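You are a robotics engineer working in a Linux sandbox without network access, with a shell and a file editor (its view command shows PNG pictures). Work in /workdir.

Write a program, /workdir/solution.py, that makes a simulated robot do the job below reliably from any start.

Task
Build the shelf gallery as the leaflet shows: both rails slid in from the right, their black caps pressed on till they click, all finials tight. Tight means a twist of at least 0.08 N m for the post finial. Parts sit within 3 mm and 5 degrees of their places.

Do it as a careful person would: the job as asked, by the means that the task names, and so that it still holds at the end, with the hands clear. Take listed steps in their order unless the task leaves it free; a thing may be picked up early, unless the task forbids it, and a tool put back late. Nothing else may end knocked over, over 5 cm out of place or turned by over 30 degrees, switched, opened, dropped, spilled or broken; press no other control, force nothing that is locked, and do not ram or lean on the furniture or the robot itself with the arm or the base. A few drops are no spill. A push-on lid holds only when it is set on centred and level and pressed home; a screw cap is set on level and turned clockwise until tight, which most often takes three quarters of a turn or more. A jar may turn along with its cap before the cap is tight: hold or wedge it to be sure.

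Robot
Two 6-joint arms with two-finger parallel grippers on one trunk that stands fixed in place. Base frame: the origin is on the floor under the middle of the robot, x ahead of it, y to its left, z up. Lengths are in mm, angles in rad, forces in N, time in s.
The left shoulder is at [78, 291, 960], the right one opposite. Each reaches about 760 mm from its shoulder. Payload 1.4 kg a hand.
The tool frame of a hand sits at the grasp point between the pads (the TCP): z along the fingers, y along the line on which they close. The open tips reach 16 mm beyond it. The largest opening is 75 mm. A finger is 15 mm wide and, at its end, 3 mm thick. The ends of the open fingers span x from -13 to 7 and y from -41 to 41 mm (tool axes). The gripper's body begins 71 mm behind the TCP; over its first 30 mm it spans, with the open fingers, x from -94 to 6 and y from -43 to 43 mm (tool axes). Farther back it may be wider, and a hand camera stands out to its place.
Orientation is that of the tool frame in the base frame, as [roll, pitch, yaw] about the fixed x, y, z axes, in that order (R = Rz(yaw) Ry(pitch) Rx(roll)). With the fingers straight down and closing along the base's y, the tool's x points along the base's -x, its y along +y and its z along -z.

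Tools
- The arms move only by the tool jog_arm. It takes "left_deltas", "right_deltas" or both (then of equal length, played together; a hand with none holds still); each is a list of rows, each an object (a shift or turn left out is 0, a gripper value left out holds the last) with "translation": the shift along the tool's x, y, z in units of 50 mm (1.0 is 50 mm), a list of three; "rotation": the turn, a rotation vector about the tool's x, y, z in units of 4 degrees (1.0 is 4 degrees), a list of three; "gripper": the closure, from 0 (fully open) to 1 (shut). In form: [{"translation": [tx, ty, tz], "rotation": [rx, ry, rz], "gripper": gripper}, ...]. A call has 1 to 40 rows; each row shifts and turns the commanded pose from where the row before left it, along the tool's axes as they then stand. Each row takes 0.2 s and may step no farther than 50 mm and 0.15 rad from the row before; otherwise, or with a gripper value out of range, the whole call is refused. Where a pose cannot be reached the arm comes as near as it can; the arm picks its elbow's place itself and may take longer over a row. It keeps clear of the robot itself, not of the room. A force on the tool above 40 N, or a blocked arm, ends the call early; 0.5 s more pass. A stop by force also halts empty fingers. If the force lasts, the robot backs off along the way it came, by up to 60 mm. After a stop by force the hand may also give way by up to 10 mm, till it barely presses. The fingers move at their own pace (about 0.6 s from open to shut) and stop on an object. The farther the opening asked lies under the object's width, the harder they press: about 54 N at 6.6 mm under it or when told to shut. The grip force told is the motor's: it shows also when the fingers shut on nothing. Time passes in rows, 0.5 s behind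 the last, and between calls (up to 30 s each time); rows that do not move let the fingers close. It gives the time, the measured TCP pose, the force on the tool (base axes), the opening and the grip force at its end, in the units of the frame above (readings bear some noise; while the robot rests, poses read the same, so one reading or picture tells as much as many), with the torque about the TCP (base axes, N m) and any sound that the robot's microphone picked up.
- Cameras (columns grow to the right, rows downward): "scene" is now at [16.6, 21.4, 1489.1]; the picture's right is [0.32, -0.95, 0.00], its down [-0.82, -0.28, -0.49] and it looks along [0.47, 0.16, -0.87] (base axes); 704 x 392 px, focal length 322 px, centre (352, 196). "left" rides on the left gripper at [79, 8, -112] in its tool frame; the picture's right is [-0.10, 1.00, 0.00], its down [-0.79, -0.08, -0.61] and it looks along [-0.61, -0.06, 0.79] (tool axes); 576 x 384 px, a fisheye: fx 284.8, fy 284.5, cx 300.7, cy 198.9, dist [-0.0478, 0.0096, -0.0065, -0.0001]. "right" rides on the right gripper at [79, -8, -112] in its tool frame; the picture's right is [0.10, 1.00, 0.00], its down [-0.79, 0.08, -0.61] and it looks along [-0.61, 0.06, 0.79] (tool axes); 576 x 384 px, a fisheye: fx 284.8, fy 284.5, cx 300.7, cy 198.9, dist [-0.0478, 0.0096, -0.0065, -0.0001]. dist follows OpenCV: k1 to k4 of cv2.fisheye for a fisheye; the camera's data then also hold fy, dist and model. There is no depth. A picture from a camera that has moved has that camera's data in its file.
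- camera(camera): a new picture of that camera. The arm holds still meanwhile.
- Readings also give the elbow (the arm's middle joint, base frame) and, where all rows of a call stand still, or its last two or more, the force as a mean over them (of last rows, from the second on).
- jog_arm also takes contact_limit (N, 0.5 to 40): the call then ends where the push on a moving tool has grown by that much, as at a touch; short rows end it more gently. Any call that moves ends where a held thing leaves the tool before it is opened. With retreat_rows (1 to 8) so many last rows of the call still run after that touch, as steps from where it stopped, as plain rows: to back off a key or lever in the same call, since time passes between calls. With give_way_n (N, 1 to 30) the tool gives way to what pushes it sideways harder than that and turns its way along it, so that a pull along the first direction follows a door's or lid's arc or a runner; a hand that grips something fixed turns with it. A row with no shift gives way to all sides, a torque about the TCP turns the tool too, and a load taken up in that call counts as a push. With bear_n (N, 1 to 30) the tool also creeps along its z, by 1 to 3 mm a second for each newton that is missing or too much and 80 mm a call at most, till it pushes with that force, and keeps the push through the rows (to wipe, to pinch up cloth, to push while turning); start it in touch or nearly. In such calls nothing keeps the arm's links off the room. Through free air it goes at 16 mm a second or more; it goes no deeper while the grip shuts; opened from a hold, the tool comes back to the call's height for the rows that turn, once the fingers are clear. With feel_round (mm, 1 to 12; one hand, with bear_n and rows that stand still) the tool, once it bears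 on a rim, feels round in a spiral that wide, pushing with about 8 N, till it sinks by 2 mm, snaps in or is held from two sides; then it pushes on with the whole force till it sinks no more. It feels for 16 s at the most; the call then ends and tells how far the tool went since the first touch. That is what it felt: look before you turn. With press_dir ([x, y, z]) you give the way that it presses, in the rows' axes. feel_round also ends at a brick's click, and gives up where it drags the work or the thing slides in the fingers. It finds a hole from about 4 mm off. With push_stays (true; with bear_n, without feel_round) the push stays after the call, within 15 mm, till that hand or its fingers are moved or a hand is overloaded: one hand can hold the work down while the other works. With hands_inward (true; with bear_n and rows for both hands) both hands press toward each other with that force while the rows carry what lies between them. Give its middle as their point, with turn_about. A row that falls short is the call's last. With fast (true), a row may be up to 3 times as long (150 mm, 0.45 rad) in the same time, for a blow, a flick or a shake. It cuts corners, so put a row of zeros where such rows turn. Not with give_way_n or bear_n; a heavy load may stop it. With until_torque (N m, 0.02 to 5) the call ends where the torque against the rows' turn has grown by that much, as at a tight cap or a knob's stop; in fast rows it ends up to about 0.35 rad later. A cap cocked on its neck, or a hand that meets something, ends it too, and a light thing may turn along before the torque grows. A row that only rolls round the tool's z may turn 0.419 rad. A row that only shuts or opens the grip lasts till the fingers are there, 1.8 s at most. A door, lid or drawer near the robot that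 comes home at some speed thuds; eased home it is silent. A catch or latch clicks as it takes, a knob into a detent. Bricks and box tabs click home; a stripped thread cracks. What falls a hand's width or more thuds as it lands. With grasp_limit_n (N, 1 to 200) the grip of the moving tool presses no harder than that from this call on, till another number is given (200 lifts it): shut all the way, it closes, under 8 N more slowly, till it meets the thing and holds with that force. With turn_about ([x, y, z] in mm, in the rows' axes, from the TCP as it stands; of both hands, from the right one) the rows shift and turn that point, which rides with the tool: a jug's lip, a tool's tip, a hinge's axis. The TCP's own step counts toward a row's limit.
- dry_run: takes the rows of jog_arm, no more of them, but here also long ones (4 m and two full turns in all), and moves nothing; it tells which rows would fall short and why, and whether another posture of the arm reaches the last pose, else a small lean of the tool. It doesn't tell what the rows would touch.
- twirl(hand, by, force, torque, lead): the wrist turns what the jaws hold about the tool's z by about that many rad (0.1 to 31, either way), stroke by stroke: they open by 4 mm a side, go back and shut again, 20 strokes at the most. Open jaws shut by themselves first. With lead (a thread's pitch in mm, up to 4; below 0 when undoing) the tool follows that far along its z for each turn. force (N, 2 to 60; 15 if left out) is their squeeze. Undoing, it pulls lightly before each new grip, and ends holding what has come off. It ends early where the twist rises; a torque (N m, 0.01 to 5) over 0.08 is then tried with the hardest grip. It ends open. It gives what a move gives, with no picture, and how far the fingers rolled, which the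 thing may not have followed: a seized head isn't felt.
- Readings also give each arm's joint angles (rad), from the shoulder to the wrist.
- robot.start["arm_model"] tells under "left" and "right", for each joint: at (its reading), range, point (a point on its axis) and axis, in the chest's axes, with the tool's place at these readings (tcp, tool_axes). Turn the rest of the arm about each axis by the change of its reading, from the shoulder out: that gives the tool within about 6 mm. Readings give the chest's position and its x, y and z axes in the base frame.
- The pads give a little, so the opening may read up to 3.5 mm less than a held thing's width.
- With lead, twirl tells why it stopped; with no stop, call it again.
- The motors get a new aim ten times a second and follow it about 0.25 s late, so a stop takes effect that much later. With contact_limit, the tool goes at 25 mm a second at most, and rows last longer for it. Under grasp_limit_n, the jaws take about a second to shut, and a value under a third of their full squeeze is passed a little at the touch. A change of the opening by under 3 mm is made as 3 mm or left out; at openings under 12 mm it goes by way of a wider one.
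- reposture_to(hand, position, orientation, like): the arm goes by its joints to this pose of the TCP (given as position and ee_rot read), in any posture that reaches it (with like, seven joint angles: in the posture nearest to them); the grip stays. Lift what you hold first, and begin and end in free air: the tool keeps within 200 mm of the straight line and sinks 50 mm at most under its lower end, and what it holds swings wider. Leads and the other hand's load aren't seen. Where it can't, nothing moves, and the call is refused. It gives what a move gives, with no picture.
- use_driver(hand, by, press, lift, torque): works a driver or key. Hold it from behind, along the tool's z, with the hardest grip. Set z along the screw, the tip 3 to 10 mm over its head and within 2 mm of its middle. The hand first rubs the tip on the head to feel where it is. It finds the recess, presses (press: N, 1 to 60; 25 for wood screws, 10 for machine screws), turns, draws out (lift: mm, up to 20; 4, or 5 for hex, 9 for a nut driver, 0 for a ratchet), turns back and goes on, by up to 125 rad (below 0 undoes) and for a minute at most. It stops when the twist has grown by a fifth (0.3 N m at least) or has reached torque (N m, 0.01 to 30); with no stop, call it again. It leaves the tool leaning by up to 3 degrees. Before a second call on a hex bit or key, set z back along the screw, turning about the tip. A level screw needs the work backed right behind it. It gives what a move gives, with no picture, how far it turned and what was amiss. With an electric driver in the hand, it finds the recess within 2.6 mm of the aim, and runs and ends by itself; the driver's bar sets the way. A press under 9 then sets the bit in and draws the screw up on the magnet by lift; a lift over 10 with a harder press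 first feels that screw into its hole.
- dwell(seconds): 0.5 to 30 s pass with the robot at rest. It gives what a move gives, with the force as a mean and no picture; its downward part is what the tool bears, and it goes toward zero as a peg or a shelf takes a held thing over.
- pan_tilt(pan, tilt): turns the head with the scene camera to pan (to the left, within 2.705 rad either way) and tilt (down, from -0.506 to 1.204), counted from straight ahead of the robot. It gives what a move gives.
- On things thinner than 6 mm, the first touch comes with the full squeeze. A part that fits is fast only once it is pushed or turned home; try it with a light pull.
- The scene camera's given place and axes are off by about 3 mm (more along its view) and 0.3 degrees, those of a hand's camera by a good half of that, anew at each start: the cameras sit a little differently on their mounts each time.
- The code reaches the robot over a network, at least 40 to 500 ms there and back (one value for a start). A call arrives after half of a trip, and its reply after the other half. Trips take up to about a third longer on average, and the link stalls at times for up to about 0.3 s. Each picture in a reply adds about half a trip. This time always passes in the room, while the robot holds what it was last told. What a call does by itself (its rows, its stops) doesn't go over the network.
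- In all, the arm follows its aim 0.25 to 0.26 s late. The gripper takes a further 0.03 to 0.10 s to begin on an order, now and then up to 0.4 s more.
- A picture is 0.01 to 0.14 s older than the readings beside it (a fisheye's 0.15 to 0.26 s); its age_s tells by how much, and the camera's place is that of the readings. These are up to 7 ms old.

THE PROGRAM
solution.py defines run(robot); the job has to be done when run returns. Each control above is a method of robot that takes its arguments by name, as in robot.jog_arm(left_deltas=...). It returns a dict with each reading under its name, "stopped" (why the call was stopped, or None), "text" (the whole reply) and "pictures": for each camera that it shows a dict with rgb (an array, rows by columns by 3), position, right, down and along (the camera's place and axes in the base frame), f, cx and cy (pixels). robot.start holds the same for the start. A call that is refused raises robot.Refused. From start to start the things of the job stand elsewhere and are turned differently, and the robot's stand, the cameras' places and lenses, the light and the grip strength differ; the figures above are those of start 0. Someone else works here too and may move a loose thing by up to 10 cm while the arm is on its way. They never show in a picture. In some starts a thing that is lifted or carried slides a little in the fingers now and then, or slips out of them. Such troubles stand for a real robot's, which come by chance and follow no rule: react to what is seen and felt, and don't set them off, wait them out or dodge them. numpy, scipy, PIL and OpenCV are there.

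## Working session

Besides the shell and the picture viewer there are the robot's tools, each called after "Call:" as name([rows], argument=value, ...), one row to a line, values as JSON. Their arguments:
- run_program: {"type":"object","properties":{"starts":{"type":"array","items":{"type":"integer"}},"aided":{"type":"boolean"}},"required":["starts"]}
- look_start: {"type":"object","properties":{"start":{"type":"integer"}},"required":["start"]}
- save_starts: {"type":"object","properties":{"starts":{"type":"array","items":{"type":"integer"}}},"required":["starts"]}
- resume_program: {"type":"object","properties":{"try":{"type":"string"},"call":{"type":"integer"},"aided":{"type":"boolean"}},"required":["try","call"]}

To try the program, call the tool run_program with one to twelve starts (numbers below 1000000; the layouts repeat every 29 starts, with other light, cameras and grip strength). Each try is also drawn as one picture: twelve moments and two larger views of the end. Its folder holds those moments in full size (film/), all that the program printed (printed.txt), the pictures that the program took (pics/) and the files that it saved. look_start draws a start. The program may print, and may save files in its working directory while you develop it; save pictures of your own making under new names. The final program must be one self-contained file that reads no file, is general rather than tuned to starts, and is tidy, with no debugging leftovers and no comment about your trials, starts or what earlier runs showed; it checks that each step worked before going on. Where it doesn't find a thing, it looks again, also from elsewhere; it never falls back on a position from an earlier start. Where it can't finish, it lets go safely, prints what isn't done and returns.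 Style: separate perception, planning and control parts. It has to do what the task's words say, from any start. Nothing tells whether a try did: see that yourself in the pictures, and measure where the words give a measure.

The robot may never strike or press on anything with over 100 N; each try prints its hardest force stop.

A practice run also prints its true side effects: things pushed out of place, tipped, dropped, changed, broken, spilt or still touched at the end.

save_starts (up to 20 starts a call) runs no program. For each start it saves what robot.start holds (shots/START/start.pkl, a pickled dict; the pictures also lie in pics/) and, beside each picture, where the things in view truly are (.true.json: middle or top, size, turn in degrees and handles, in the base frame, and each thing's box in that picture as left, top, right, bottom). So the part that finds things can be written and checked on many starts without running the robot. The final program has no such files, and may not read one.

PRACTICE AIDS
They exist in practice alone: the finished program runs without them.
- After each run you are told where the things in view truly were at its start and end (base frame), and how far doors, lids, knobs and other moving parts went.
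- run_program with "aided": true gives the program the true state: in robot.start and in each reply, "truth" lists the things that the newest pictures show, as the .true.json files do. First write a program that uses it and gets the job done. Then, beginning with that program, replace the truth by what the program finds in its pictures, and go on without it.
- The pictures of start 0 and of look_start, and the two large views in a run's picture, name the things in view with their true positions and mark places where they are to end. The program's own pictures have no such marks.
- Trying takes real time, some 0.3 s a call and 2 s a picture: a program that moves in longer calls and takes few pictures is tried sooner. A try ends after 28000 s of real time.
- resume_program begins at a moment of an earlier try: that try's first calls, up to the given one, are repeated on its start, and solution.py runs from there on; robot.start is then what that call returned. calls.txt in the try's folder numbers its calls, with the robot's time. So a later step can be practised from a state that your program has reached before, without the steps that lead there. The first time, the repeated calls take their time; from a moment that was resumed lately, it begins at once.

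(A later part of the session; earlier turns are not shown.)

```bash
cd /workdir && cat src/grasp.py src/parts.py; cat b.sh lg.sh build.py x/util.py
```

```text
# ----------------------------------------------------------------------------
# Planning: grasps, and chains of grasps that bring a part to its place
# ----------------------------------------------------------------------------
class Grasps:
    """Tool poses in a part's frame: for each grasp, its copies under the part's symmetry."""

    def __init__(self, entries, spins):
        self.spins = np.radians(spins)
        self.tools = np.array([pose(rot_z(a)) for a in self.spins]) @ np.array([entry[0] for entry in entries])[:, None]
        self.widths, self.costs = (np.array([entry[k] for entry in entries]) for k in (1, 2))


def across(height, pitch, depth, spin=0):
    """The fingers close across the axis at `height`, with that point `depth` beyond the TCP."""
    return pose(tool_down(math.radians(spin), math.radians(pitch)), UP * height) @ pose(p=-UP * depth)


def astride(height, pitch, overlap):
    """Like `across`, with the fingertips reaching `overlap` past the axis where the pitch allows."""
    axis = across(height, pitch, 0)[2, :3]
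    past = unit(UP - axis * axis[2])
    return across(height, pitch, np.clip(((FINGERTIPS @ past).max() - overlap) / max(past[2], 0.05), 6, 16))


def over_post(pitch):
    """Across a finial, with the fingertips just clear of the post under it."""
    T = across(0, pitch, 9.5)
    return shifted(T, UP * (3.5 - apply(T, FINGERTIPS)[:, 2].min()))


def end_to_end(middle, depth, flip):
    return pose(tool_axes(vec(1, 0, 0), UP * flip), vec(-depth, 0, middle))


FINGERTIPS = np.array([(x, y, 16.0) for x in (-4.4, 6.5) for y in (-3, 3)])
ALL_ROUND = range(0, 360, 8)
GRASPS = {
    POST: Grasps([(across(height, pitch, depth, spin), POST_WIDTH, cost) for spin in (0, 90) for pitch in range(-138, 139, 6)
                  for height, depth, cost in ((64, 0, 0.0), (76, 0, 0.3), (66, 8, 0.6), (80, 10, 2.0))], (0, 180)),
    FINIAL: Grasps([(across(8, pitch, depth), FINIAL_WIDTH, cost) for pitch in range(-150, 151, 6)
                    for depth, cost in ((5, 0.0), (9.5, 0.5))] +
                   [(end_to_end(16, 9, flip), 31.8, 2.0) for flip in (1, -1)], ALL_ROUND),
    CAP: Grasps([(astride(height, pitch, 4.3), 15.2, cost) for pitch in range(-174, 181, 6)
                 for height, cost in ((11, 0.0), (14, 0.5))] +
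                [(end_to_end(12, 10, flip), CAP_LENGTH, 2.0) for flip in (1, -1)], ALL_ROUND),
    RAIL: Grasps([(astride(height, side * pitch, overlap), RAIL_WIDTH, cost + extra) for side in (1, -1) for pitch in range(48, 133, 7)
                  for height, cost in ((150, 0.0), (176, 0.7), (120, 1.0)) for overlap, extra in ((10, 0), (4, 1))],
                 ALL_ROUND)}
HOLDING = Grasps([(astride(middle + aside, side * pitch, 8), RAIL_WIDTH, 0.0) for middle in (55.5, 135.5) for aside in (-16, -8, 8, 16)
                  for side in (1, -1) for pitch in range(69, 112, 7)], ALL_ROUND)
TURNING = Grasps([(over_post(pitch), FINIAL_WIDTH, 0.0) for pitch in range(-60, 79, 6)], ALL_ROUND)
FINGER_ROOM = 16.0
APPROACH = 35.0
HOP_COST = 4.0


def with_approach(tools):
    """Tool poses (..., 4, 4), those from which the fingers close in on them, and those a little above."""
    back, above = tools.copy(), tools.copy()
    back[..., :3, 3] -= APPROACH * tools[..., :3, 2]
    above[..., 2, 3] += 20
    return [tools, back, above]


def rate_tools(room, stages, gap, reserve=1.0):
    """Cost of taking the tool through stages (each n poses); inf where less than the reserve of room is left."""
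    margin = np.min([joint_margin(room.model.rough_joints(tools)) for tools in stages], axis=0)
    cost = np.full(len(margin), np.inf)
    index, clear = np.flatnonzero(margin > 0.025 * reserve), np.inf
    for tools in stages:
        if len(index):
            clear = np.minimum(clear, room.hand_clearance(tools[index], gap))
            index, clear = index[clear > 3 * reserve], clear[clear > 3 * reserve]
    if len(index):
        axes = stages[0][index, :3, :3]
        cost[index] = (4 * ramp(margin[index], 0.3, 0) ** 2 + 4 * ramp(clear, 12, 3) ** 2 +
                       1.5 * (1 + axes[:, 2, 2]) + 4 * axes[:, 2, 1] ** 2)
        for T in room.shunned:
            near = np.linalg.norm(stages[0][index, :3, 3] - T[:3, 3], axis=1) < 120
            cost[index] += near * ramp((axes * T[:3, :3]).sum((1, 2)), 2.6, 2.95)
    return cost


def rate_grasps(room, grasps, poses, stages=with_approach):
    """Cost of each grasp's copies, for a part that passes through the poses."""
    cost = np.full(grasps.tools.shape[:2], np.inf)
    tools = poses[0] @ grasps.tools
    for width in np.unique(grasps.widths):
        mask = (grasps.widths == width)[:, None] & (tools[..., 2, 2] < -0.1)
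        passed = stages(tools[mask]) + [T @ grasps.tools[mask] for T in poses[1:]]
        cost[mask] = rate_tools(room, passed, width + FINGER_ROOM)
    return cost


class Hop:
    """One arm takes a part with the tool at `grasp` in the part's frame, and brings the part to `target`."""

    def __init__(self, side, grasp, width, target, stance, cost):
        self.side, self.grasp, self.width, self.target, self.stance, self.cost = side, grasp, width, target, stance, cost


def plan_hop(rooms, thing, goal_costs, resting_places):
    """The first hop of the cheapest chain to the goal, or None.

    `goal_costs` holds each arm's costs of the grasps there; `resting_places()` yields (pose, stance) pairs."""
    grasps = GRASPS[thing.kind]
    here = {side: rate_grasps(room, grasps, [thing.pose]) for side, room in rooms.items()}
    nowhere = np.full(grasps.tools.shape[:2], np.inf)
    places = [(thing.pose, thing.stance), (None, None)]
    costs = [[here[side].min(1) for side in rooms], [goal_costs.get(side, nowhere).min(1) for side in rooms]]
    if np.min(np.sum(costs, axis=0) + grasps.costs) > 1.5 * HOP_COST:
        for T, stance in resting_places():
            places.append((T, stance))
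            costs.append([rate_grasps(room, grasps, [T]).min(1) for room in rooms.values()])
    costs = np.array(costs) + grasps.costs / 2
    edges = np.array([(one + costs).min((1, 2)) for one in costs]) + HOP_COST
    edges[:, 2:] += [1.5 * (stance.name == "upright" and thing.kind is POST) for _, stance in places[2:]]
    total, following = dijkstra(edges.T, indices=1, return_predecessors=True)
    if not np.isfinite(total[0]):
        return None
    arm, grasp = np.unravel_index((costs[0] + costs[following[0]]).argmin(), costs[0].shape)
    side = list(rooms)[arm]
    return Hop(side, grasps.tools[grasp, here[side][grasp].argmin()], grasps.widths[grasp], *places[following[0]], total[0])


STAGING_AIMS = [(370, 0), (330, 170), (330, -170), (450, 330), (450, -330)]


def free_spots(things, clutter, area):
    """Points on the table or on the rail rest, and how much even, free ground lies round each."""
    xy = np.stack(np.meshgrid(np.arange(max(area[0][0] + 55, 250), 620, 12.0),
                              np.arange(max(area[0][1] + 90, -480), 480, 12.0)), -1).reshape(-1, 2)
    ground = ground_height([t for t in things if t.kind is RAIL_REST], xy)
    free = np.linalg.norm(xy[:, None] - Room(None, things, clutter).beads[:, :2], axis=-1).min(1, initial=100.0)
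    for radius in (90, 75, 60, 45, 30, 15):
        around = xy[:, None] + ring(radius, 0, 16)[:, :2]
        uneven = np.maximum(ground_height(things, around), clutter.height(around)) != ground[:, None]
        free[uneven.any(1)] = np.minimum(free, radius - 15)[uneven.any(1)]
    free[ground_height(things, xy) != ground] = 0
    return np.column_stack([xy, ground]), np.minimum(free, 70)


def resting_places(thing, things, clutter, area):
    """Poses in which a part may be set down near a few handy spots, each with its stance."""
    others = [t for t in things if t is not thing]
    room, (spots, free) = Room(None, others, clutter), free_spots(others, clutter, area)
    for aim in STAGING_AIMS:
        spot = spots[(np.linalg.norm(spots[:, :2] - aim, axis=1) - 3 * free + 1e4 * (free < 25)).argmin()]
        for stance in thing.kind.stances:
            for turn in np.radians(np.arange(0, 360, 30)) if stance.name == "lying" or thing.kind is POST else [0.0]:
                for local in stance.poses[:2 if thing.kind is POST and stance.name == "lying" else 1]:
                    T = pose(rot_z(turn), spot) @ local
                    if not stance.on_table and room.part_clearance(thing.kind, shifted(T, 12 * UP)[None])[0] > 6:
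                        yield T, stance


CATCH_POINTS = {POST: (60, 70, 80), FINIAL: (6.6, 22.6), CAP: (11,)}
CATCH_WIDTH = 34.0


def plan_catch(room, thing):
    """A cost, and a tool pose that just catches hold of a far part with level fingers, however the part is turned."""
    bearing = bearing_of(thing.middle, room.model.side)
    tools = np.array([pose(tool_down(bearing + math.radians(turn), math.radians(lean)), apply(thing.pose, height * UP)) @
                      pose(p=-depth * UP) for turn in range(-60, 61, 5) for lean in range(10, 85, 2)
                      for height in CATCH_POINTS[thing.kind] for depth in (5, 8, 10.5, 13)])
    beads = placed_beads(thing.pose, BEADS[thing.kind])
    local = (beads[:, :3] - tools[:, None, :3, 3]) @ tools[:, :3, :3]
    missed = np.maximum(np.min([solid.distance(local * vec(1, 0, 1)) for solid in FINGER_SOLIDS], axis=0), 0)
    half = np.where(missed < beads[:, 3], np.sqrt(np.maximum(beads[:, 3] ** 2 - missed ** 2, 0)), -1e3)
    high, low = (local[..., 1] + half).max(1), (local[..., 1] - half).min(1)
    tools[:, :3, 3] += tools[:, :3, 1] * (high + low)[:, None] / 2
    cost = rate_tools(room, with_approach(tools), CATCH_WIDTH + FINGER_ROOM, 0.3) + (high - low) / 8
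    cost += 6 * ramp(np.take_along_axis(local[..., 2], half.argmax(1)[:, None], 1)[:, 0], 5, 13) ** 2
    cost[high - low > CATCH_WIDTH + 3] = np.inf
    return cost.min(), tools[cost.argmin()]


def haul_targets(thing, tool, side, spots, free):
    """Poses of a part that is drawn to the free spots, and their costs.

    The hand leans as it did at the pose `tool`; with a small part it may straighten up if it has to."""
    spots, free = spots[free >= 40][::3], free[free >= 40][::3]
    turns = bearing_of(spots, side) - bearing_of(thing.middle, side)
    cost = np.abs(np.linalg.norm((spots - ARM_BASE[side])[:, :2], axis=1) - 450) / 30 - free / 15
    tilts, targets = [0.0] if thing.kind is POST else [0.0, 0.3, 0.6], []
    for tilt in tilts:
        T = pose(rot_exp(tilt * unit(np.cross(UP, tool[:3, 2])))) @ thing.pose
        foot = vec(*apply(T, thing.shape.middle)[:2], apply(T, thing.shape.corners)[:, 2].min())
        targets += [pose(rot_z(turn), spot) @ shifted(T, -foot) for turn, spot in zip(turns, spots)]
    return np.array(targets), np.concatenate([cost + 30 * tilt for tilt in tilts])


def plan_standoff(room, T, gap):
    """A pose straight back from the tool pose T, if possible with the fingers well clear of everything.

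    It is turned a little where the joints' ranges call for that."""
    for turn in [np.zeros(3)] + [angle * axis for angle in (0.05, -0.05, 0.1, -0.1, 0.2, -0.2) for axis in np.eye(3)]:
        tools = np.array([T @ pose(rot_exp(turn), -back * UP) for back in np.arange(APPROACH - 10, 101, 10)])
        tools = tools[joint_margin(room.model.rough_joints(tools)) > 0.03]
        if len(tools):
            return tools[np.minimum(room.hand_clearance(tools, gap), TRAVEL_CLEARANCE).argmax()]
    return T


def rate_giving(model, tools, point, force):
    """Cost of how far the soft joints give when the tool exerts a force at a point."""
    costs = []
    for q in model.rough_joints(tools):
        _, origins, axes = arm_chain(model.side, q + model.offsets)
        levers = np.cross(axes, point - origins)
        gives = levers @ force / 1000 / JOINT_STIFFNESS
        costs.append(8 * np.abs(gives).max() + (np.linalg.norm(gives @ levers) / 40) ** 2)
    return np.array(costs)


def rate_pressing(room, grasps, poses, force):
    """Like `rate_grasps`, for a part that is to be pressed on with a force at the first of the poses."""
    cost = rate_grasps(room, grasps, poses)
    usable = np.isfinite(cost)
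    cost[usable] += rate_giving(room.model, poses[0] @ grasps.tools[usable], poses[0][:3, 3], force)
    return cost


def plan_hold(room, rail, force):
    """A tool pose that grips a seated rail between two posts to exert a force along it, or None."""
    cost, tools = rate_pressing(room, HOLDING, [rail.pose], force), rail.pose @ HOLDING.tools
    tools, cost = tools[np.isfinite(cost)], cost[np.isfinite(cost)]
    if len(tools):
        cost[(room.hand_clearance(tools, RAIL_WIDTH) < 8.5) | (room.other_clearance(tools) < 15)] = np.inf
    return tools[cost.argmin()] if np.isfinite(cost).any() else None


def plan_stroke(rooms, seat):
    """The longest easy clockwise stroke round a finial at the pose `seat`: a side, and tool poses in the seat's frame."""
    best = 1.0, None, None
    for side, room in rooms.items():
        for tools, cost in zip(TURNING.tools, rate_grasps(room, TURNING, [seat])):
            for first in np.flatnonzero(np.isfinite(cost)):
                order = (first - np.arange(len(cost))) % len(cost)
                worth = np.cumsum(1 - cost[order] / 4.5)
                if worth.max() > best[0]:
                    best = worth.max(), side, tools[order[:worth.argmax() + 1]]
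    return best[1:]


FINGER_END = np.array([(x, y * (3 + 0.165 * up), 16 - up) for up in np.arange(0, 21, 2.0) for y in (-1, 0, 1)
                       for x in np.linspace(-4.4 - 0.78 * up, 6.5, 6)])


def plan_prod(room, points, way, force):
    """A cost, and tool poses with the shut fingers' flank behind a rail's head at each of the points, to push along `way`."""
    axes = np.array([tool_down(math.radians(yaw), math.radians(lean)) @ rot_z(math.radians(spin))
                     for yaw in range(0, 360, 12) for lean in range(0, 76, 12) for spin in range(0, 360, 45)])
    axes = axes[axes[:, :, 2] @ way > -0.1]
    ways, centre = way @ axes, vec(-1.5, 0, 10)
    ahead = ways @ (FINGER_END - centre).T
    touching = ((FINGER_END - centre) ** 2).sum(1) - ahead ** 2 < 7 ** 2
    reach = axes @ centre + np.outer(np.where(touching, ahead, -np.inf).max(1), way)
    stages = [np.array([pose(R, point - r) for R, r in zip(axes, reach)]) for point in points]
    cost = rate_tools(room, stages + with_approach(stages[0])[1:], 0.0) - 2 * np.abs(ways[:, 1])
    usable = np.isfinite(cost)
    cost[usable] += 2 * rate_giving(room.model, stages[-1][usable], points[-1], force * way)
    return cost.min(), [tools[cost.argmin()] for tools in stages]


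# ----------------------------------------------------------------------------
# Perception: the kit's parts and the gripper, in their own frames (mm)
# ----------------------------------------------------------------------------
TABLE_Z = 730.0
BOARD_TOP = 24.0
SOCKETS = np.array([(x, -45.0, BOARD_TOP) for x in (-160.0, -80.0, 0.0, 80.0, 160.0)])
TENON, POST_WIDTH, POST_TOP, STUD_TOP = 17.0, 16.0, 87.2, 95.2
POST_HOLES = (38.2, 70.5)
RAIL_LENGTH, RAIL_WIDTH, RAIL_HEAD = 363.0, 7.8, 7.5
CAP_LENGTH, CAP_DEPTH = 24.0, 14.5
FINIAL_WIDTH, THREAD_LENGTH, THREAD_PITCH = 20.4, 6.0, 1.0


def socket_mark(centre, side=12.3):
    return centre + vec((-1, -1, 0), (1, -1, 0), (1, 1, 0), (-1, 1, 0)) * side / 2, UP, DARK_MARK


def hole_mark(sign, height):
    return ring(6.4, 0, 16)[:, [2, 0, 1]] + vec(sign * POST_WIDTH / 2, 0, height), vec(sign, 0, 0), ANY_MARK


def slab(material, length, width, height, marks=()):
    return Shape(material, [box((-length / 2, length / 2), (-width / 2, width / 2), (0, height))], marks)


# The board's x runs towards the leaflet's right. Posts and finials have z from their foot up, with a post's
# holes along x; a rail has z from its head to its tip, a cap from its mouth to its closed end.
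BOARD_SHAPE = slab("board", 400, 140, BOARD_TOP, [socket_mark(s) for s in SOCKETS])
POST_SHAPE = Shape("brass", [square_bar(11.4, 0, TENON), square_bar(23.5, TENON, 20.5),
                             square_bar(POST_WIDTH, 20.5, POST_TOP), turned((2.6, POST_TOP), (2.6, STUD_TOP), count=12)],
                   [hole_mark(s, h) for s in (1, -1) for h in POST_HOLES])
FINIAL_SHAPE = Shape("brass", [turned((10.2, 0), (10.2, 13.2)), ball(9.2, 22.6)], [(ring(4.1, 0, 12), -UP, ANY_MARK)])
RAIL_SHAPE = Shape("brass", [turned((7.8, 0), (7.8, RAIL_HEAD)),
                             turned((3.9, RAIL_HEAD), (3.9, RAIL_LENGTH - 4), (2, RAIL_LENGTH), count=16)])
HEAD_SHAPE = Shape("brass", RAIL_SHAPE.solids[:1])
CAP_SHAPE = Shape("black", [turned((7.6, 0), (7.6, 19.5), (4.7, CAP_LENGTH))])
HOLDER_SHAPE = slab("wood", 130, 110, 24)
CAP_REST_SHAPE = slab("wood", 90, 40, 9.5)
RAIL_REST_SHAPE = Shape("wood", [box((-110, 110), (-45, 45), (0, 6))] +
                        [box((94 * s, 106 * s), (-42, 42), (6, 17)) for s in (1, -1)])


def finger_shape(sign):
    def level(z, front, back, thickness):
        return [(x, y * sign, z) for x in (front, back) for y in (0, thickness)]
    tip, knee, heel = level(14.5, 6.5, -4.4, 3), level(-11, 6.6, -24.4, 7.2), level(-50, 6.8, -44, 23.1)
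    return Shape("black", [Solid(tip + knee), Solid(knee + heel)])


FINGERS = {s: finger_shape(s) for s in (1, -1)}
FINGER_ROOTS = {s: Shape("black", [box((-60, 8), (0, 25 * s), (-66, -48))]) for s in (1, -1)}
SLIDES = {s: Shape("black", [box((-60, 8), (-36 * s, 25 * s), (-70, -62))]) for s in (1, -1)}
PALM = Shape("black", [box((-85, -18), (-50, 50), (-125, -68))])
CAMERA_MOUNT = {side: pose(rot_z(s * 0.0975) @ vec((0, -0.7907, -0.6122), (1, 0, 0), (0, -0.6122, 0.7907)),
                           vec(79.0, s * 7.7, -113.1)) for side, s in (("left", 1), ("right", -1))}


def finger_bodies(gap):
    """The fingers as (shape, pose in tool axes) at an opening."""
    return [(FINGERS[s], pose(p=vec(0, s * gap / 2, 0))) for s in (1, -1)]


def hand_bodies(side, gap):
    """What its own camera sees of the gripper behind the fingers."""
    at = {s: pose(p=vec(0, s * gap / 2, 0)) for s in (1, -1)}
    near = 1 if side == "left" else -1
    return [(FINGER_ROOTS[1], at[1]), (FINGER_ROOTS[-1], at[-1]), (SLIDES[near], at[near]), (PALM, np.eye(4))]


def silhouette(lens, bodies, grow=0):
    """Mask of the (shape, pose in camera axes) bodies, widened by `grow` pixels."""
    mask = np.zeros((lens.height, lens.width), np.uint8)
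    for shape, T in bodies:
        for solid in shape.solids:
            for piece in solid.slices:
                piece = apply(T, piece)
                piece = piece[piece[:, 2] > 5]
                if len(piece) > 2:
                    uv = np.clip(lens.project(piece), -2000, 2000)
                    cv2.fillConvexPoly(mask, cv2.convexHull(np.round(uv * 16).astype(np.int32)), 1, shift=4)
    if grow:
        mask = cv2.dilate(mask, cv2.getStructuringElement(cv2.MORPH_ELLIPSE, (2 * grow + 1, 2 * grow + 1)))
    return mask
#!/bin/bash
# b.sh [runs/NNN_startS call]
cd /workdir; echo "RESUME='/workdir/$1/ck_$2.pkl'" > x/cfg.py; python build.py x/util.py x/cfg.py
#!/bin/bash
# lg.sh RUN : setbacks of each start;  lg.sh RUN START from to : log lines
cd /workdir
if [ -z "$2" ]; then for d in runs/$1_start*; do echo "== $d $(tail -1 $d/log.txt | cut -c1-90)"; grep -E "^\[[0-9]+\] ([a-z][a-z0-9 ]*: |CRASH|FAILED| +MOVED| +! (stopped|heard: [^s]))" $d/log.txt | grep -v "Not done" | cut -c1-130 | head -${N:-12}; done
else awk -F'[][]' -v a=$3 -v b=$4 '$2>=a && $2<=b' runs/$1_start$2/log.txt | grep -v refind | cut -c1-${W:-170}; fi
import sys
parts=[open(f'/workdir/src/{f}.py').read() for f in open('/workdir/src/ORDER').read().split()]
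parts+=[open(f).read() for f in sys.argv[1:]]
src=''.join(parts); compile(src,'solution.py','exec')
open('/workdir/solution.py','w').write(src); print(src.count('\n'),'lines')

import pickle,os,sys,time,traceback,builtins
np.set_printoptions(precision=1,suppress=True,linewidth=200)
KINDS_={k.name:k for k in (BOARD,HOLDER,RAIL_REST,CAP_REST,RAIL,POST,FINIAL,CAP)}
SEATS_={s.name:s for s in POST_SEATS+RAIL_SEATS+CAP_SEATS+FINIAL_SEATS}
_R=[None]
def print(*a,**k):
    with open('log.txt','a') as f: builtins.print('[%d]'%(_R[0].n if _R[0] else 0),*a,file=f,**k)
class Counting:
    def __init__(s,robot): s.r=robot; s.start=robot.start; s.n=0; s.pics=0; s.Refused=robot.Refused; s.t=0; s.truth=[]; s.board=None; _R[0]=s
    def __getattr__(s,k):
        f=getattr(s.r,k)
        def g(**kw):
            s.n+=1; s.pics+=k=='camera'; r=f(**kw); s.t=r.get('time',s.t)
            if k=='camera' and 'truth' in r:
                s.truth=r['truth']; s.board=next((t for t in s.truth if 'board' in t['name']),s.board)
            for l in r['text'].split('\n'):
                if any(w in l for w in ('click','thud','crack','heard','sound','out of reach','leant','left the')) or (r.get('stopped') and 'stopped' in l and 'torque grew' not in l): print('   !',l[:110])
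            return r
        return g
def true_off(seat):
    s=_R[0]
    if not s.board: return ''
    B=pose(rot_z(math.radians(s.board['yaw'])),vec(*s.board['centre'])-12*UP); name={POST:'gallery post',RAIL:'gallery rail',CAP:'rail end cap',FINIAL:'post finial'}[seat.kind]
    m=apply(seat.pose,seat.kind.shape.middle); c=[(apply(inverse(B),t['centre'])-m,t) for t in s.truth if t['name']==name]
    if not c: return 'unseen'
    d,t=min(c,key=lambda e:np.linalg.norm(e[0])); return 'TRUE %s yaw %.0f tilt %s board %s'%(d,wrap(t['yaw']-s.board['yaw'],180),t.get('tilt'),s.board['centre'][:2])
def save_state(b,name):
    idx={t:k for k,t in enumerate(b.things)}
    th=[(t.kind.name,t.local,t.stance and t.stance.name,None if t.parent is None else (idx[t.parent] if t.parent in idx else t.parent.side),t.seat and t.seat.name) for t in b.things]
    pickle.dump(dict(things=th,area=b.area,cl=b.clutter.__dict__,n=b.robot.n,fast=[s.name for s in b.fast],tours=b.tours,arms={s:dict(x=a.model.x,mount=a.model.mount,aim=a.aim,bias=a.bias,tint=a.table_tint) for s,a in b.arms.items()}),open(name,'wb'))
def load_state(b,name):
    d=pickle.load(open(name,'rb')); K=KINDS_
    b.things=[Thing(K[n],T,next((s for s in K[n].stances if s.name==st),None)) for n,T,st,_,_ in d['things']]
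    for t,(_,_,_,p,seat) in zip(b.things,d['things']):
        t.seat=SEATS_.get(seat)
        if p is not None: t.parent=b.things[p] if isinstance(p,int) else b.arms[p]
        if isinstance(p,str): b.arms[p].held=t
    b.board=b.things[0]; b.area=d['area']; b.clutter=Clutter.__new__(Clutter); b.clutter.__dict__.update(d['cl'])
    b.fast={SEATS_[n] for n in d['fast']}; b.tours=d['tours']
    if hasattr(b,'robot'): b.robot.n=d.get('n',0)
    for s,a in b.arms.items():
        e=d['arms'][s]; a.model.set(e['x']); a.model.mount=e['mount']; a.model.calibrated=True; a.aim=e['aim']; a.bias=e['bias']; a.note(a.reply); a.table_tint=e['tint']
def d6(A,B):
    x=untwist(inverse(A)@B); return np.concatenate([x[:3],np.degrees(x[3:])])
def crop_(v,from_base,p,bodies,half=55,size=400,occ=()):
    c=apply(from_base,p); uv=v.lens.project(c); s=size/(2*half*285/np.linalg.norm(c))
    A=np.array([[-s,0,size/2+s*uv[0]],[0,-s,size/2+s*uv[1]]])
    im=cv2.warpAffine(np.clip(v.picture.rgb*1.2,0,255).astype('u1'),A,(size,size),flags=cv2.INTER_CUBIC)
    for k,(sh,T) in enumerate(bodies):
        if np.linalg.norm(apply(T,sh.middle)-p)>sh.radius+half*1.5: continue
        m=EdgeMatches(v.picture,sh,from_base@T,[(a,from_base@t) for j,(a,t) in enumerate(list(bodies)+list(occ)) if j!=k],2.5,2.5)
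        for q,w in zip(m.uv,m.pull(np.zeros(len(m.uv)),1.0)[1]): cv2.circle(im,tuple(np.round((A@[*q,1])*16).astype(int).tolist()),16,(0,255,255) if w>0.3 else (255,0,0),-1,cv2.LINE_AA,4)
    return im
_n=[0]
def savecrops(ims,name):
    from PIL import Image
    _n[0]+=1; Image.fromarray(np.hstack(ims)).save(f'my_{_n[0]:03d}_{name}.jpg',quality=88); return _n[0]
def instrument(robot):
    init=Survey.__init__; look=Arm.look
    def look2(s,*a,**k):
        v=look(s,*a,**k); v.index=robot.pics; return v
    Arm.look=look2
    def init2(s,views,freedoms,things,*a,**k):
        init(s,views,freedoms,things,*a,**k); who=sys._getframe(1).f_code.co_name
        if who in('try_place','survey_from') or not views: return
        report(s,who,a,k)
    def report(s,who,a=(),k={}):
        views,freedoms=s.views,s.freedoms
        f=freedoms[-1]; p=freedoms[0].pivot[:3,3] if len(freedoms)>1 else f.thing.middle
        n=savecrops([crop_(v,s._from_base(j,s.fit.x),p,[(t.shape,s.pose_of(t)) for t in s.believed],occ=v.occluders) for j,v in enumerate(views)],who+'_'+f.thing.kind.name.replace(' ','_').replace("'",''))
        x=s.fit.x.reshape(-1,6)*[1,1,1,57.3,57.3,57.3]
        print(f'    #{n} {who}',views[0].model.side[0],' '.join('%s %.2f/%d %s'%(g.thing.kind.name,*s.support(g.thing),x[j]) for j,g in enumerate(freedoms)),'cams',*[np.round(np.linalg.norm(r[:3]),1) for r in x[len(freedoms):]])
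        T=list(s.believed)
        pickle.dump(dict(views=[(v.index,v.model.side,v.q,v.gap,v.picture.tint,[T_ for _,T_ in v.occluders],v.model.x,v.model.mount) for v in views],things=[(t.kind.name,s.believed[t],T.index(t.parent) if t.parent in s.believed else None) for t in T],freedoms=[(T.index(g.thing),g.spread,g.pivot) for g in freedoms],args=(a,k)),open(f'sv_{n:03d}.pkl','wb'))
    Survey.__init__=init2
    global search
    search0=search
    def search(views,things,part,*a):
        s=search0(views,things,part,*a); report(s,sys._getframe(1).f_code.co_name); d=d6(part.pose,s.pose_of(part)); e=np.linalg.norm(apply(s.pose_of(part),part.shape.middle)-part.middle)
        if e>6: print('   MOVED',part.kind.name,'%.1f'%e,d)
        if part.parent is not None and part.parent is not things[0] and robot.board:
            B=pose(rot_z(math.radians(robot.board['yaw'])),vec(*robot.board['centre'])-12*UP); m=apply(inverse(s.pose_of(things[0]))@s.pose_of(part),part.shape.middle)
            c=[m-apply(inverse(B),t['centre']) for t in robot.truth if part.kind.name in t['name']]
            if c: print('    # held err',min(c,key=np.linalg.norm))
        return s
    swing=Arm.swing
    def swing2(s,P,*a,**k):
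        q0=s.q; swing(s,P,*a,**k); e=np.degrees(s.q-P[-1])
        if np.abs(e).max()>2.5: print('  OFF',s.side,e,'goal',np.degrees(P[-1]),s.force)
        if np.abs(e).max()>12: print(s.reply["text"][-400:])
    Arm.swing=swing2
    insp=Bench.inspect
    def insp2(s,arm,part):
        seat=part.seat
        try: out=insp(s,arm,part); print('  inspect %s %.1f'%(seat.name,out),true_off(seat)); return out
        except Astray: print('  inspect',seat.name,'NONE',true_off(seat)); raise
    Bench.inspect=insp2
    surv=Bench.survey
    def surv2(s):
        surv(s); print('SURVEY',{k.name:sum(t.kind is k for t in s.things) for k in KINDS_.values()},'board',s.board.pose[:2,3],'%.1f'%math.degrees(math.atan2(s.board.pose[1,0],s.board.pose[0,0])))
        if not s.fast: save_state(s,'ck_%d.pkl'%robot.n)
    Bench.survey=surv2
    take=Handler.take
    def take2(s,t,arm,grasp,*a):
        print('  take',t.kind.name,t.stance and t.stance.name,t.middle,arm.side,'lean %.0f'%math.degrees(math.acos(-(t.pose@grasp)[2,2])),a); take(s,t,arm,grasp,*a)
    sd=Handler.set_down
    def sd2(s,arm,*a):
        t=arm.held; sd(s,arm,*a); print('  set down',t.kind.name,t.stance.name,t.middle)
    Handler.set_down=sd2
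    Handler.take=take2
    fin=Job.finish
    def fin2(s,seat):
        if seat in _skip: _skip.discard(seat); return True
        ok=fin(s,seat); print('DONE' if ok else 'FAILED',seat.name,'t=%.0f'%robot.t,true_off(seat)); save_state(s,'ck_%d.pkl'%robot.n); return ok
    Job.finish=fin2
    if 'EXTRA' in globals(): EXTRA(robot)
    rec=Job.recover
    def rec2(s,trouble,tried):
        tb=traceback.extract_tb(trouble.__traceback__); print('SETBACK in',' '.join(f.name for f in tb[1:])); rec(s,trouble,tried)
    Job.recover=rec2
_skip=set(); _run=run
def run(robot):
    robot=Counting(robot); instrument(robot)
    if robot.start.get('time',0)>1:
        init=Job.__init__; surv=Job.survey
        def init2(s,r): init(s,r); load_state(s,RESUME); _skip.update(s.fast)
        def surv2(s): Job.survey=surv
        Job.__init__=init2; Job.survey=surv2
        gather=Job.gather; Job.gather=lambda s: None if s.fast else gather(s)
    try: _run(robot)
    except Exception: print('CRASH',traceback.format_exc())
    builtins.print(open('log.txt').read().split('\n')[-2][:200])
```

```bash
cd /workdir && N=30 ./lg.sh 051; ls runs/051_start84 | grep -v -E "^(my_|sv_|ck_)" ; cat runs/051_start84/printed.txt | tail -30
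```

```text
== runs/051_start115 [1908] The shelf gallery is built.
[40]    MOVED post 6.2 [-0.4 -5.4  2.3  0.2 -0.5  0.4]
[705] finial 1: the fingers are held off the finial
[792] finial 1: the fingers are held off the finial
[1096] finial 2: the fingers are held off the finial
[1737]    MOVED finial 7.3 [-5.5 -1.3  1.   1.3 -5.9  0.1]
[1750]    MOVED finial 7.8 [ 7.7 -0.1 -1.4  0.2  0.2 -0.1]
== runs/051_start62 [1594] The shelf gallery is built.
== runs/051_start64 [1675] The shelf gallery is built.
[406]    MOVED cap 9.3 [-1.9 -5.2 -4.6  9.3 -7.2  1.2]
[439] cap of the lower rail: the cap did not snap on
[452]    MOVED cap 8.1 [ 1.4  2.2  7.4 -4.4  1.3 -0.7]
[488] cap of the lower rail: the cap did not snap on
== runs/051_start66 [1561] The shelf gallery is built.
== runs/051_start68 [1605] The shelf gallery is built.
[129] post 3: the post did not go into its socket
[226] lower rail: no clear way for the right arm
[232] lower rail: no clear way for the right arm
[553]    ! stopped in row 6 (left hand): the held thing left the tool; the commanded pose is now the measured one
[555] cap of the upper rail: the cap slipped out of the fingers
== runs/051_start74 [1379] The shelf gallery is built.
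== runs/051_start84 [2039] The shelf gallery is built.
[251] post 3: the post did not go into its socket
[514]    ! stopped in row 5 (right hand): the arm was blocked; the commanded pose is now the measured one
[522] cap of the lower rail: stopped in row 5 (right hand): the arm was blocked; the commanded pose is now the measured one
[563]    ! stopped in row 5 (right hand): the arm was blocked; the commanded pose is now the measured one
[696]    ! stopped in row 5 (right hand): the arm was blocked; the commanded pose is now the measured one
[704] cap of the upper rail: stopped in row 5 (right hand): the arm was blocked; the commanded pose is now the measured one
[743]    ! stopped in row 6 (right hand): the arm was blocked; the commanded pose is now the measured one
[751] cap of the upper rail: stopped in row 6 (right hand): the arm was blocked; the commanded pose is now the measured one
[882]    ! stopped in row 6 (right hand): the arm was blocked; the commanded pose is now the measured one
[942] finial 5: the fingers are held off the finial
[1137]    ! stopped in row 25 (left hand): the held thing left the tool; the commanded pose is now the measured one
[1139] finial 5: stopped in row 25 (left hand): the held thing left the tool; the commanded pose is now the measured one
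[1854]    MOVED finial 6.2 [-6.4  0.1 -1.5  0.1  1.4  0.1]
calls.txt
film
film.png
log.txt
pics
printed.txt
solution.py
[2039] The shelf gallery is built.
```

```bash
cd /workdir && cat src/room.py src/kin.py
```

```text
# ----------------------------------------------------------------------------
# Planning: clearances, and routes between postures
# ----------------------------------------------------------------------------
def beads_along(*heights_and_radii):
    """Balls (x, y, z, radius) on a part's axis, which stand in for it in clearance checks."""
    return np.array([(0, 0, z, r) for z, r in heights_and_radii], float)


BEADS = {POST: beads_along((7, 7.5), (19, 14), *[(z, 11) for z in (31, 43, 55, 67, 79)], (91, 5)),
         FINIAL: beads_along((7, 11), (22.6, 9.2)),
         CAP: beads_along((7, 8), (17, 8)),
         RAIL: beads_along((4, 8), *[(z, 4.5) for z in np.arange(15, RAIL_LENGTH, 8)])}
FINGER_SOLIDS = FINGERS[1].solids + FINGER_ROOTS[1].solids
CAMERA_BODY = Solid([(x, y, z) for x, z in ((86, -101), (100, -120), (81, -136), (66, -117)) for y in (-20, 20)])
HAND_SOLIDS = [box((-94, 8), (-48, 48), (-125, -66)), box((-84, -4), (-40, 40), (-200, -125)),
               box((0, 78), (-16, 16), (-150, -112)), CAMERA_BODY]
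HAND_SHAPE = Shape("black", HAND_SOLIDS)
FINGER_PROBES = np.array([(x, y, z) for z, back, thick in ((16, -4.4, 3), (8, -9.5, 4), (0, -15, 5.4), (-11, -24.4, 7.2),
                                                           (-24, -31, 13), (-37, -38, 18), (-50, -60, 25))
                          for x in (7, back) for y in (0, thick)])
HAND_PROBES = np.vstack([s.corners for s in HAND_SOLIDS] +
                        [[(x, y, -66) for x in (-94, -60, -26, 8) for y in (-48, -16, 16, 48)]])
HAND_BEADS = vec((-65, 0, -95, 58), (-20, 0, -95, 58), (40, 0, -130, 30), (84, 0, -120, 30))
LINK_RADIUS = 66.0
ROBOT_BLOCKS = [(pose(p=vec(40, 0, 815)), vec(123, 453, 33)), (pose(p=vec(0, 0, 1200)), vec(50, 50, 360))] + \
               [(pose(p=base - 35 * UP), vec(52, 52, 80)) for base in ARM_BASE.values()]


def carried(T, points):
    """Points (k, 3) under each of the poses (n, 4, 4)."""
    return points @ T[..., :3, :3].swapaxes(-1, -2) + T[..., None, :3, 3]


def placed_beads(T, beads):
    points = carried(T, beads[:, :3])
    return np.concatenate([points, np.broadcast_to(beads[:, 3:], points.shape[:-1] + (1,))], -1)


def bead_gap(a, b):
    """Least distance between the balls a (n, k, 4) and the balls b (m, 4), for each n."""
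    square = (a[..., :3] ** 2).sum(-1)[..., None] + (b[:, :3] ** 2).sum(-1) - 2 * a[..., :3] @ b[:, :3].T
    return (np.sqrt(np.maximum(square, 0)) - a[..., 3:] - b[:, 3]).min((1, 2), initial=1e3)


def link_beads(side, q):
    """Balls along the upper arm, the forearm and the wrist, for postures (n, 6)."""
    def limb(length, angle):
        return length * np.column_stack([np.sin(angle) * np.cos(q[:, 0]), np.sin(angle) * np.sin(q[:, 0]), np.cos(angle)])
    shoulder = ARM_BASE[side] + limb(SHOULDER_OUT, math.pi / 2 + 0 * q[:, 0])
    elbow = shoulder + limb(UPPER_ARM, q[:, 1])
    knuckle = elbow + limb(FOREARM[2], q[:, 1] + q[:, 2] - math.pi / 2)
    wrist = knuckle + limb(FOREARM[0], q[:, 1] + q[:, 2])
    centre = wrist + limb(WRIST_DROP, q[:, 1:4].sum(1))
    points = np.stack([shoulder + t * (elbow - shoulder) for t in (0.4, 0.6, 0.8, 1)] +
                      [knuckle + t * (wrist - knuckle) for t in (0, 0.25, 0.5, 0.75, 1)] + [centre], 1)
    return np.concatenate([points, np.full(points.shape[:2] + (1,), LINK_RADIUS)], -1)


class Room:
    """What one arm has to keep clear of: things, clutter, the table, the robot and, if given, the other arm.

    `shunned` are tool poses at which things went wrong."""

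    TIP_LEEWAY = 4.0

    def __init__(self, model, things, clutter, other=None, shunned=()):
        self.model, self.clutter, self.shunned = model, clutter, shunned
        self.blocks = list(ROBOT_BLOCKS)
        beads = [np.zeros((0, 4))]
        for thing in things:
            if thing.kind in BEADS:
                beads.append(placed_beads(thing.pose, BEADS[thing.kind]))
            else:
                self.blocks += [(thing.pose @ pose(p=s.middle), np.ptp(s.corners, axis=0) / 2) for s in thing.shape.solids]
        self.other = np.zeros((0, 4))
        if other is not None:
            fingers = [(x, s * (other.gap / 2 + y), z, r) for s in (1, -1)
                       for x, y, z, r in ((0, 2, 8, 10), (-8, 3, -10, 18), (-20, 10, -42, 32))]
            self.other = np.vstack([placed_beads(other.pose, np.vstack([HAND_BEADS, fingers])),
                                    link_beads(other.side, other.q[None] + other.model.offsets)[0]])
        self.beads = np.vstack(beads + [self.other])

    def above_ground(self, points):
        """Distance of points from the table, the clutter, the fixtures and the robot's stand."""
        gap = points[..., 2] - self.clutter.height(points[..., :2])
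        for T, half in self.blocks:
            out = np.abs(apply(inverse(T), points)) - half
            gap = np.minimum(gap, np.linalg.norm(np.maximum(out, 0), axis=-1) + np.minimum(out.max(-1), 0))
        return gap

    def hand_clearance(self, tools, gap):
        """Room around the hand at tool poses (n, 4, 4); the fingertips count as a little farther off the ground."""
        probes = np.vstack([FINGER_PROBES * vec(1, s, 1) + vec(0, s * gap / 2, 0) for s in (1, -1)] + [HAND_PROBES])
        clear = (self.above_ground(carried(tools, probes)) + self.TIP_LEEWAY * (probes[:, 2] > 4)).min(1)
        at = tools[:, :3, 3]
        near = self.beads[np.linalg.norm(self.beads[:, :3] - np.clip(self.beads[:, :3], at.min(0), at.max(0)), axis=1) < 280]
        local = (near[:, :3] - at[:, None]) @ tools[:, :3, :3]
        beyond = np.abs(local[..., 1]) - gap / 2
        folded = np.stack([local[..., 0], np.maximum(beyond, 0), local[..., 2]], -1)
        distance = np.min([s.distance(folded) for s in FINGER_SOLIDS], axis=0)
        distance = np.where(beyond < 0, np.hypot(distance, beyond), distance)
        distance = np.min([distance] + [s.distance(local) for s in HAND_SOLIDS], axis=0)
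        return np.minimum(clear, (distance - near[:, 3]).min(1, initial=1e3))

    def part_clearance(self, kind, poses):
        beads = placed_beads(poses, BEADS[kind])
        return np.minimum((self.above_ground(beads[..., :3]) - beads[..., 3]).min(1), bead_gap(beads, self.beads))

    def link_clearance(self, q):
        return bead_gap(link_beads(self.model.side, q + self.model.offsets), self.other)

    def other_clearance(self, tools):
        """Room between the other arm and this one, at tool poses (n, 4, 4)."""
        postures = np.nan_to_num(self.model.rough_joints(tools))
        return np.minimum(self.link_clearance(postures), bead_gap(placed_beads(tools, HAND_BEADS), self.other))

    def clearance(self, q, gap, held=None):
        """Room around the arm and what it holds, at postures (n, 6)."""
        tools = np.array([self.model.tool(one, 0.0) for one in q])
        clear = np.minimum(self.hand_clearance(tools, gap), self.link_clearance(q))
        return clear if held is None else np.minimum(clear, self.part_clearance(held.kind, tools @ held.local))


JOINT_LEVERS = vec(450, 450, 350, 220, 160, 130)
TRAVEL_CLEARANCE, ROOMY = 25.0, 50.0


def joint_steps(waypoints, step):
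    out = [waypoints[0]]
    for a, b in zip(waypoints, waypoints[1:]):
        out += list(np.linspace(a, b, int(np.abs(b - a).max() / step) + 2)[1:])
    return np.array(out)


def postures_above(model, q):
    """Postures with the tool turned as at q, but higher and, where need be, nearer to the robot."""
    T = model.tool(q)
    found = []
    for rise in (25, 70, 130, 200):
        tools = np.array([shifted(T, rise * UP - back * heading(q[0])) for back in range(0, 200, 20)])
        postures = model.rough_joints(tools)
        found += list(postures[joint_margin(postures) > 0.04][:1])
    back = np.array([shifted(T, -d * T[:3, 2]) for d in (40, 100)])
    return found + [p for p in model.rough_joints(back) if joint_margin(p) > 0.04]


def hub_postures(model):
    tools = [pose(tool_down(bearing + turn, 0.25), ARM_BASE[model.side] + 370 * heading(bearing) + 20 * UP)
             for bearing in np.radians(np.arange(-60, 61, 30)) for turn in (-1.3, 0, 1.3)]
    return [q for q in model.rough_joints(np.array(tools)) if joint_margin(q) > 0.04]


def plan_route(room, start, goal, gap, held, widening):
    """Waypoints (postures) of a short and roomy way from start to goal, or None.

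    Near the ends it may be tight, but it has to get wider by `widening` mm for each mm."""
    nodes = np.array([start, goal] + postures_above(room.model, start) + postures_above(room.model, goal) +
                     hub_postures(room.model))
    cost = np.linalg.norm((nodes[:, None] - nodes) * JOINT_LEVERS, axis=-1) + 30
    at_ends = room.clearance(nodes[:2], gap, held)
    checked = set()
    for _ in range(250):
        _, previous = dijkstra(cost, indices=0, return_predecessors=True)
        if previous[1] < 0:
            break
        chain = [1]
        while chain[0] != 0:
            chain.insert(0, previous[chain[0]])
        edges = [edge for edge in zip(chain, chain[1:]) if edge not in checked]
        if not edges:
            return list(nodes[chain[1:]])
        edge = min(edges, key=lambda edge: cost[edge])
        path = joint_steps(nodes[list(edge)], 0.025)
        from_ends = np.linalg.norm((path[:, None] - nodes[:2]) * JOINT_LEVERS, axis=-1)
        needed = np.minimum((at_ends - 2.5 + widening * from_ends).min(1), TRAVEL_CLEARANCE)
        clear = room.clearance(path, gap, held)
        cost[edge] *= np.inf if (clear < needed).any() else 1 + 4 * ramp(clear, ROOMY, TRAVEL_CLEARANCE / 2).mean()
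        checked.add(edge)
    return None


def insight(eyes, focus):
    """What views from the eyes (..., 3) tell of a point's place, as information matrices."""
    sight = focus - eyes
    square = (sight ** 2).sum(-1)[..., None, None]
    return (np.eye(3) - sight[..., :, None] * sight[..., None, :] / square) * 180 ** 2 / np.maximum(square, 150 ** 2)


def doubt(information, axis):
    """The error (about mm) that is left of a point's place, mainly across an axis."""
    weights = np.eye(3) - 0.8 * np.outer(axis, axis)
    return np.sqrt(np.einsum("ij,...ji", weights, np.linalg.inv(information + 0.03 * np.eye(3))) / 2)


def share_seen(eye, points, bodies):
    return (first_hit([(shape, shifted(T, -eye)) for shape, T in bodies], points - eye, 0.5)[0] >= 1).mean()


def plan_lookouts(room, present, points, bodies, known, axis):
    """Tool poses from which the camera, looking past the bodies, adds most to what is `known` of some points.

    Returns the best few, each with what will be known then."""
    model, focus = room.model, points.mean(0)
    bearing = bearing_of(focus, model.side)
    tools = [present]
    for turn, lean, aside in itertools.product(range(-120, 121, 15), (-15, 0, 15, 30, 45, 60), (-0.55, 0, 0.55)):
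        R = tool_down(bearing + math.radians(turn), math.radians(lean))
        tools += [pose(R, focus - R @ (model.mount[:3, 3] + reach * unit(vec(ahead, aside, 1))))
                  for reach in (170, 210, 260, 320, 400) for ahead in (-0.16, -0.38)]
    tools = np.array(tools)
    q = model.rough_joints(tools)
    seen = (focus - tools[:, :3, 3])[:, None] @ tools[:, :3, :3] - model.mount[:3, 3]
    ahead, aside = (seen[:, 0, k] / seen[:, 0, 2] for k in (0, 1))
    usable = (joint_margin(q) > 0.08) & (seen[:, 0, 2] > 0) & (np.abs(ahead + 0.27) < 0.17) & (np.abs(aside) < 0.7)
    tools, q = tools[usable], q[usable]
    eyes = (tools @ model.mount)[:, :3, 3]
    gains = insight(eyes, focus)
    extra = 1 + 0.2 * np.abs(aside[usable]) + 0.15 * (np.flatnonzero(usable) > 0) + 0.3 * ramp(joint_margin(q), 0.35, 0.1)
    cost = doubt(known + gains, axis) * extra
    cost[np.minimum(room.hand_clearance(tools, 75.0), room.link_clearance(q)) < 28] = np.inf
    found = []
    for k in np.argsort(cost)[:min(np.isfinite(cost).sum(), 120)]:
        then = known + gains[k] * share_seen(eyes[k], points, bodies) ** 3
        found.append((doubt(then, axis) * extra[k], tools[k], then))
    return [entry[1:] for entry in sorted(found, key=lambda entry: entry[0])[:6]]
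import contextlib
import itertools
import math
import numpy as np
import cv2
from scipy.ndimage import minimum_filter1d
from scipy.sparse.csgraph import dijkstra
from scipy.spatial import ConvexHull

# ----------------------------------------------------------------------------
# Geometry helpers
# ----------------------------------------------------------------------------
UP = np.array([0.0, 0.0, 1.0])


def vec(*values):
    return np.array(values, float)


def unit(v):
    v = np.asarray(v, float)
    return v / max(np.linalg.norm(v), 1e-12)


def rot_x(a):
    c, s = math.cos(a), math.sin(a)
    return np.array([[1, 0, 0], [0, c, -s], [0, s, c]])


def rot_y(a):
    c, s = math.cos(a), math.sin(a)
    return np.array([[c, 0, s], [0, 1, 0], [-s, 0, c]])


def rot_z(a):
    c, s = math.cos(a), math.sin(a)
    return np.array([[c, -s, 0], [s, c, 0], [0, 0, 1]])


def rot_exp(v):
    return cv2.Rodrigues(np.asarray(v, float).reshape(3, 1))[0]


def rot_log(R):
    w = vec(R[2, 1] - R[1, 2], R[0, 2] - R[2, 0], R[1, 0] - R[0, 1]) / 2
    s, c = np.linalg.norm(w), (np.trace(R) - 1) / 2
    if s < 1e-6:
        return w if c > 0 else cv2.Rodrigues(np.ascontiguousarray(R))[0].ravel()
    return w / s * math.atan2(s, c)


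def roll_pitch_yaw(R):
    return [math.atan2(R[2, 1], R[2, 2]), math.atan2(-R[2, 0], math.hypot(R[2, 1], R[2, 2])), math.atan2(R[1, 0], R[0, 0])]


def pose(R=None, p=None):
    T = np.eye(4)
    if R is not None:
        T[:3, :3] = R
    if p is not None:
        T[:3, 3] = p
    return T


def inverse(T):
    return pose(T[:3, :3].T, -T[:3, :3].T @ T[:3, 3])


def apply(T, points):
    return np.asarray(points, float) @ T[:3, :3].T + T[:3, 3]


def shifted(T, shift):
    return pose(T[:3, :3], T[:3, 3] + shift)


def blend(A, B, t):
    R = A[:3, :3] @ rot_exp(t * rot_log(A[:3, :3].T @ B[:3, :3]))
    return pose(R, (1 - t) * A[:3, 3] + t * B[:3, 3])


def twist(x):
    """Pose for a shift x[:3] and a rotation vector x[3:6]."""
    return pose(rot_exp(x[3:6]), x[:3])


def untwist(T):
    return np.concatenate([T[:3, 3], rot_log(T[:3, :3])])


def pose_gap(A, B):
    """Distance (mm) and angle (rad) between two poses."""
    return np.linalg.norm(A[:3, 3] - B[:3, 3]), np.linalg.norm(rot_log(A[:3, :3].T @ B[:3, :3]))


def wrap(a, period=2 * math.pi):
    return (a + period / 2) % period - period / 2


def heading(a):
    return vec(math.cos(a), math.sin(a), 0)


def tool_axes(z, y):
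    """Orientation with the fingers along z, closing as nearly as possible along y."""
    z = unit(z)
    y = unit(y - z * np.dot(y, z))
    return np.column_stack([np.cross(y, z), y, z])


def tool_down(yaw=0.0, lean=0.0):
    """Fingers down, camera on the side opposite to `yaw`; `lean` swings the tips towards `yaw`."""
    return rot_z(yaw) @ rot_y(-lean) @ np.diag([-1.0, 1.0, -1.0])


# ----------------------------------------------------------------------------
# Arm kinematics (both arms in the right arm's sign convention)
# ----------------------------------------------------------------------------
ARM_BASE = {"left": vec(60, 300, 960), "right": vec(60, -300, 960)}
SHOULDER_OUT, UPPER_ARM, WRIST_DROP = 20.0, 264.0, 74.0
FOREARM = vec(245, 0, 60)
TCP_FROM_WRIST = vec(44, 0, 166.3)
JOINT_LOW = vec(-2.5, -1.536, 0.035, -1.536, -1.536, -2.059)
JOINT_HIGH = vec(2.5, 2.059, 3.054, 1.536, 1.536, 2.059)
STRETCHED_ELBOW = 0.35
JOINT_STIFFNESS = vec(80, 80, 80, 10, 10, 10)


def arm_chain(side, q):
    """Tool pose, a point on each joint's axis, and the axes."""
    R1 = rot_z(q[0])
    shoulder = ARM_BASE[side] + R1[:, 0] * SHOULDER_OUT
    elbow = shoulder + R1 @ rot_y(q[1]) @ vec(0, 0, UPPER_ARM)
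    wrist = elbow + R1 @ rot_y(q[1] + q[2] - math.pi / 2) @ FOREARM
    R4 = R1 @ rot_y(q[1] + q[2] + q[3] - math.pi)
    centre = wrist - R4[:, 2] * WRIST_DROP
    R = R4 @ rot_x(-q[4]) @ rot_z(-q[5]) @ np.diag([-1.0, 1.0, -1.0])
    points = np.array([ARM_BASE[side], shoulder, elbow, wrist, centre, centre])
    axes = np.array([UP, R1[:, 1], R1[:, 1], R1[:, 1], -R4[:, 0], R[:, 2]])
    return pose(R, centre + R @ TCP_FROM_WRIST), points, axes


def bearing_of(point, side):
    return np.arctan2(point[..., 1] - ARM_BASE[side][1], point[..., 0] - ARM_BASE[side][0])


def forward(side, q):
    return arm_chain(side, q)[0]


def jacobian(side, q):
    T, points, axes = arm_chain(side, q)
    return np.vstack([np.cross(axes, T[:3, 3] - points).T, axes.T])


def solve_joints(side, T):
    """Elbow-up joint angles for tool poses (..., 4, 4); NaN where one lies beyond the arm's length."""
    R = T[..., :3, :3]
    centre = T[..., :3, 3] - R @ TCP_FROM_WRIST - ARM_BASE[side]
    q0 = np.arctan2(centre[..., 1], centre[..., 0])
    c, s = np.cos(q0)[..., None], np.sin(q0)[..., None]
    ahead, across = c * R[..., 0, :] + s * R[..., 1, :], c * R[..., 1, :] - s * R[..., 0, :]
    pitch = np.arctan2(-ahead[..., 2], -R[..., 2, 2])
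    q4 = -np.arcsin(np.clip(across[..., 2], -1, 1))
    q5 = np.arctan2(across[..., 0], across[..., 1])
    r = np.hypot(centre[..., 0], centre[..., 1]) + WRIST_DROP * np.sin(pitch) - SHOULDER_OUT
    h = centre[..., 2] + WRIST_DROP * np.cos(pitch)
    fore = math.hypot(FOREARM[0], FOREARM[2])
    cos_bend = (r * r + h * h - UPPER_ARM ** 2 - fore ** 2) / (2 * UPPER_ARM * fore)
    bend = np.arccos(np.where(np.abs(cos_bend) <= 1, cos_bend, np.nan))
    q1 = np.arctan2(r, h) - np.arctan2(fore * np.sin(bend), UPPER_ARM + fore * cos_bend)
    q2 = bend + math.atan2(FOREARM[2], FOREARM[0])
    return np.stack([q0, q1, q2, wrap(pitch + math.pi - q1 - q2), q4, q5], -1)


def joint_margin(q):
    """How far (rad) joint angles lie inside their ranges and off the stretched elbow; -1 for NaN."""
    margin = np.minimum(np.minimum(q - JOINT_LOW, JOINT_HIGH - q).min(-1), (q[..., 2] - STRETCHED_ELBOW) / 2)
    return np.nan_to_num(margin, nan=-1.0)


def gravity_load(side, q):
    """Torque (N m) that the arm's own weight puts on each joint."""
    T, points, axes = arm_chain(side, q)
    centres = np.array([(points[1] + points[2]) / 2, (points[2] + points[3]) / 2, 0.3 * points[3] + 0.7 * points[4],
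                        apply(T, vec(-44, 0, -150)), apply(T, vec(-30, 0, -80))])
    weights = vec(1.3, 0.9, 0.4, 0.4, 0.7) * 9.81e-3
    levers = np.array([weights[max(j - 1, 0):] @ (centres[max(j - 1, 0):] - points[j]) for j in range(6)])
    return levers[:, 0] * axes[:, 1] - levers[:, 1] * axes[:, 0]
```

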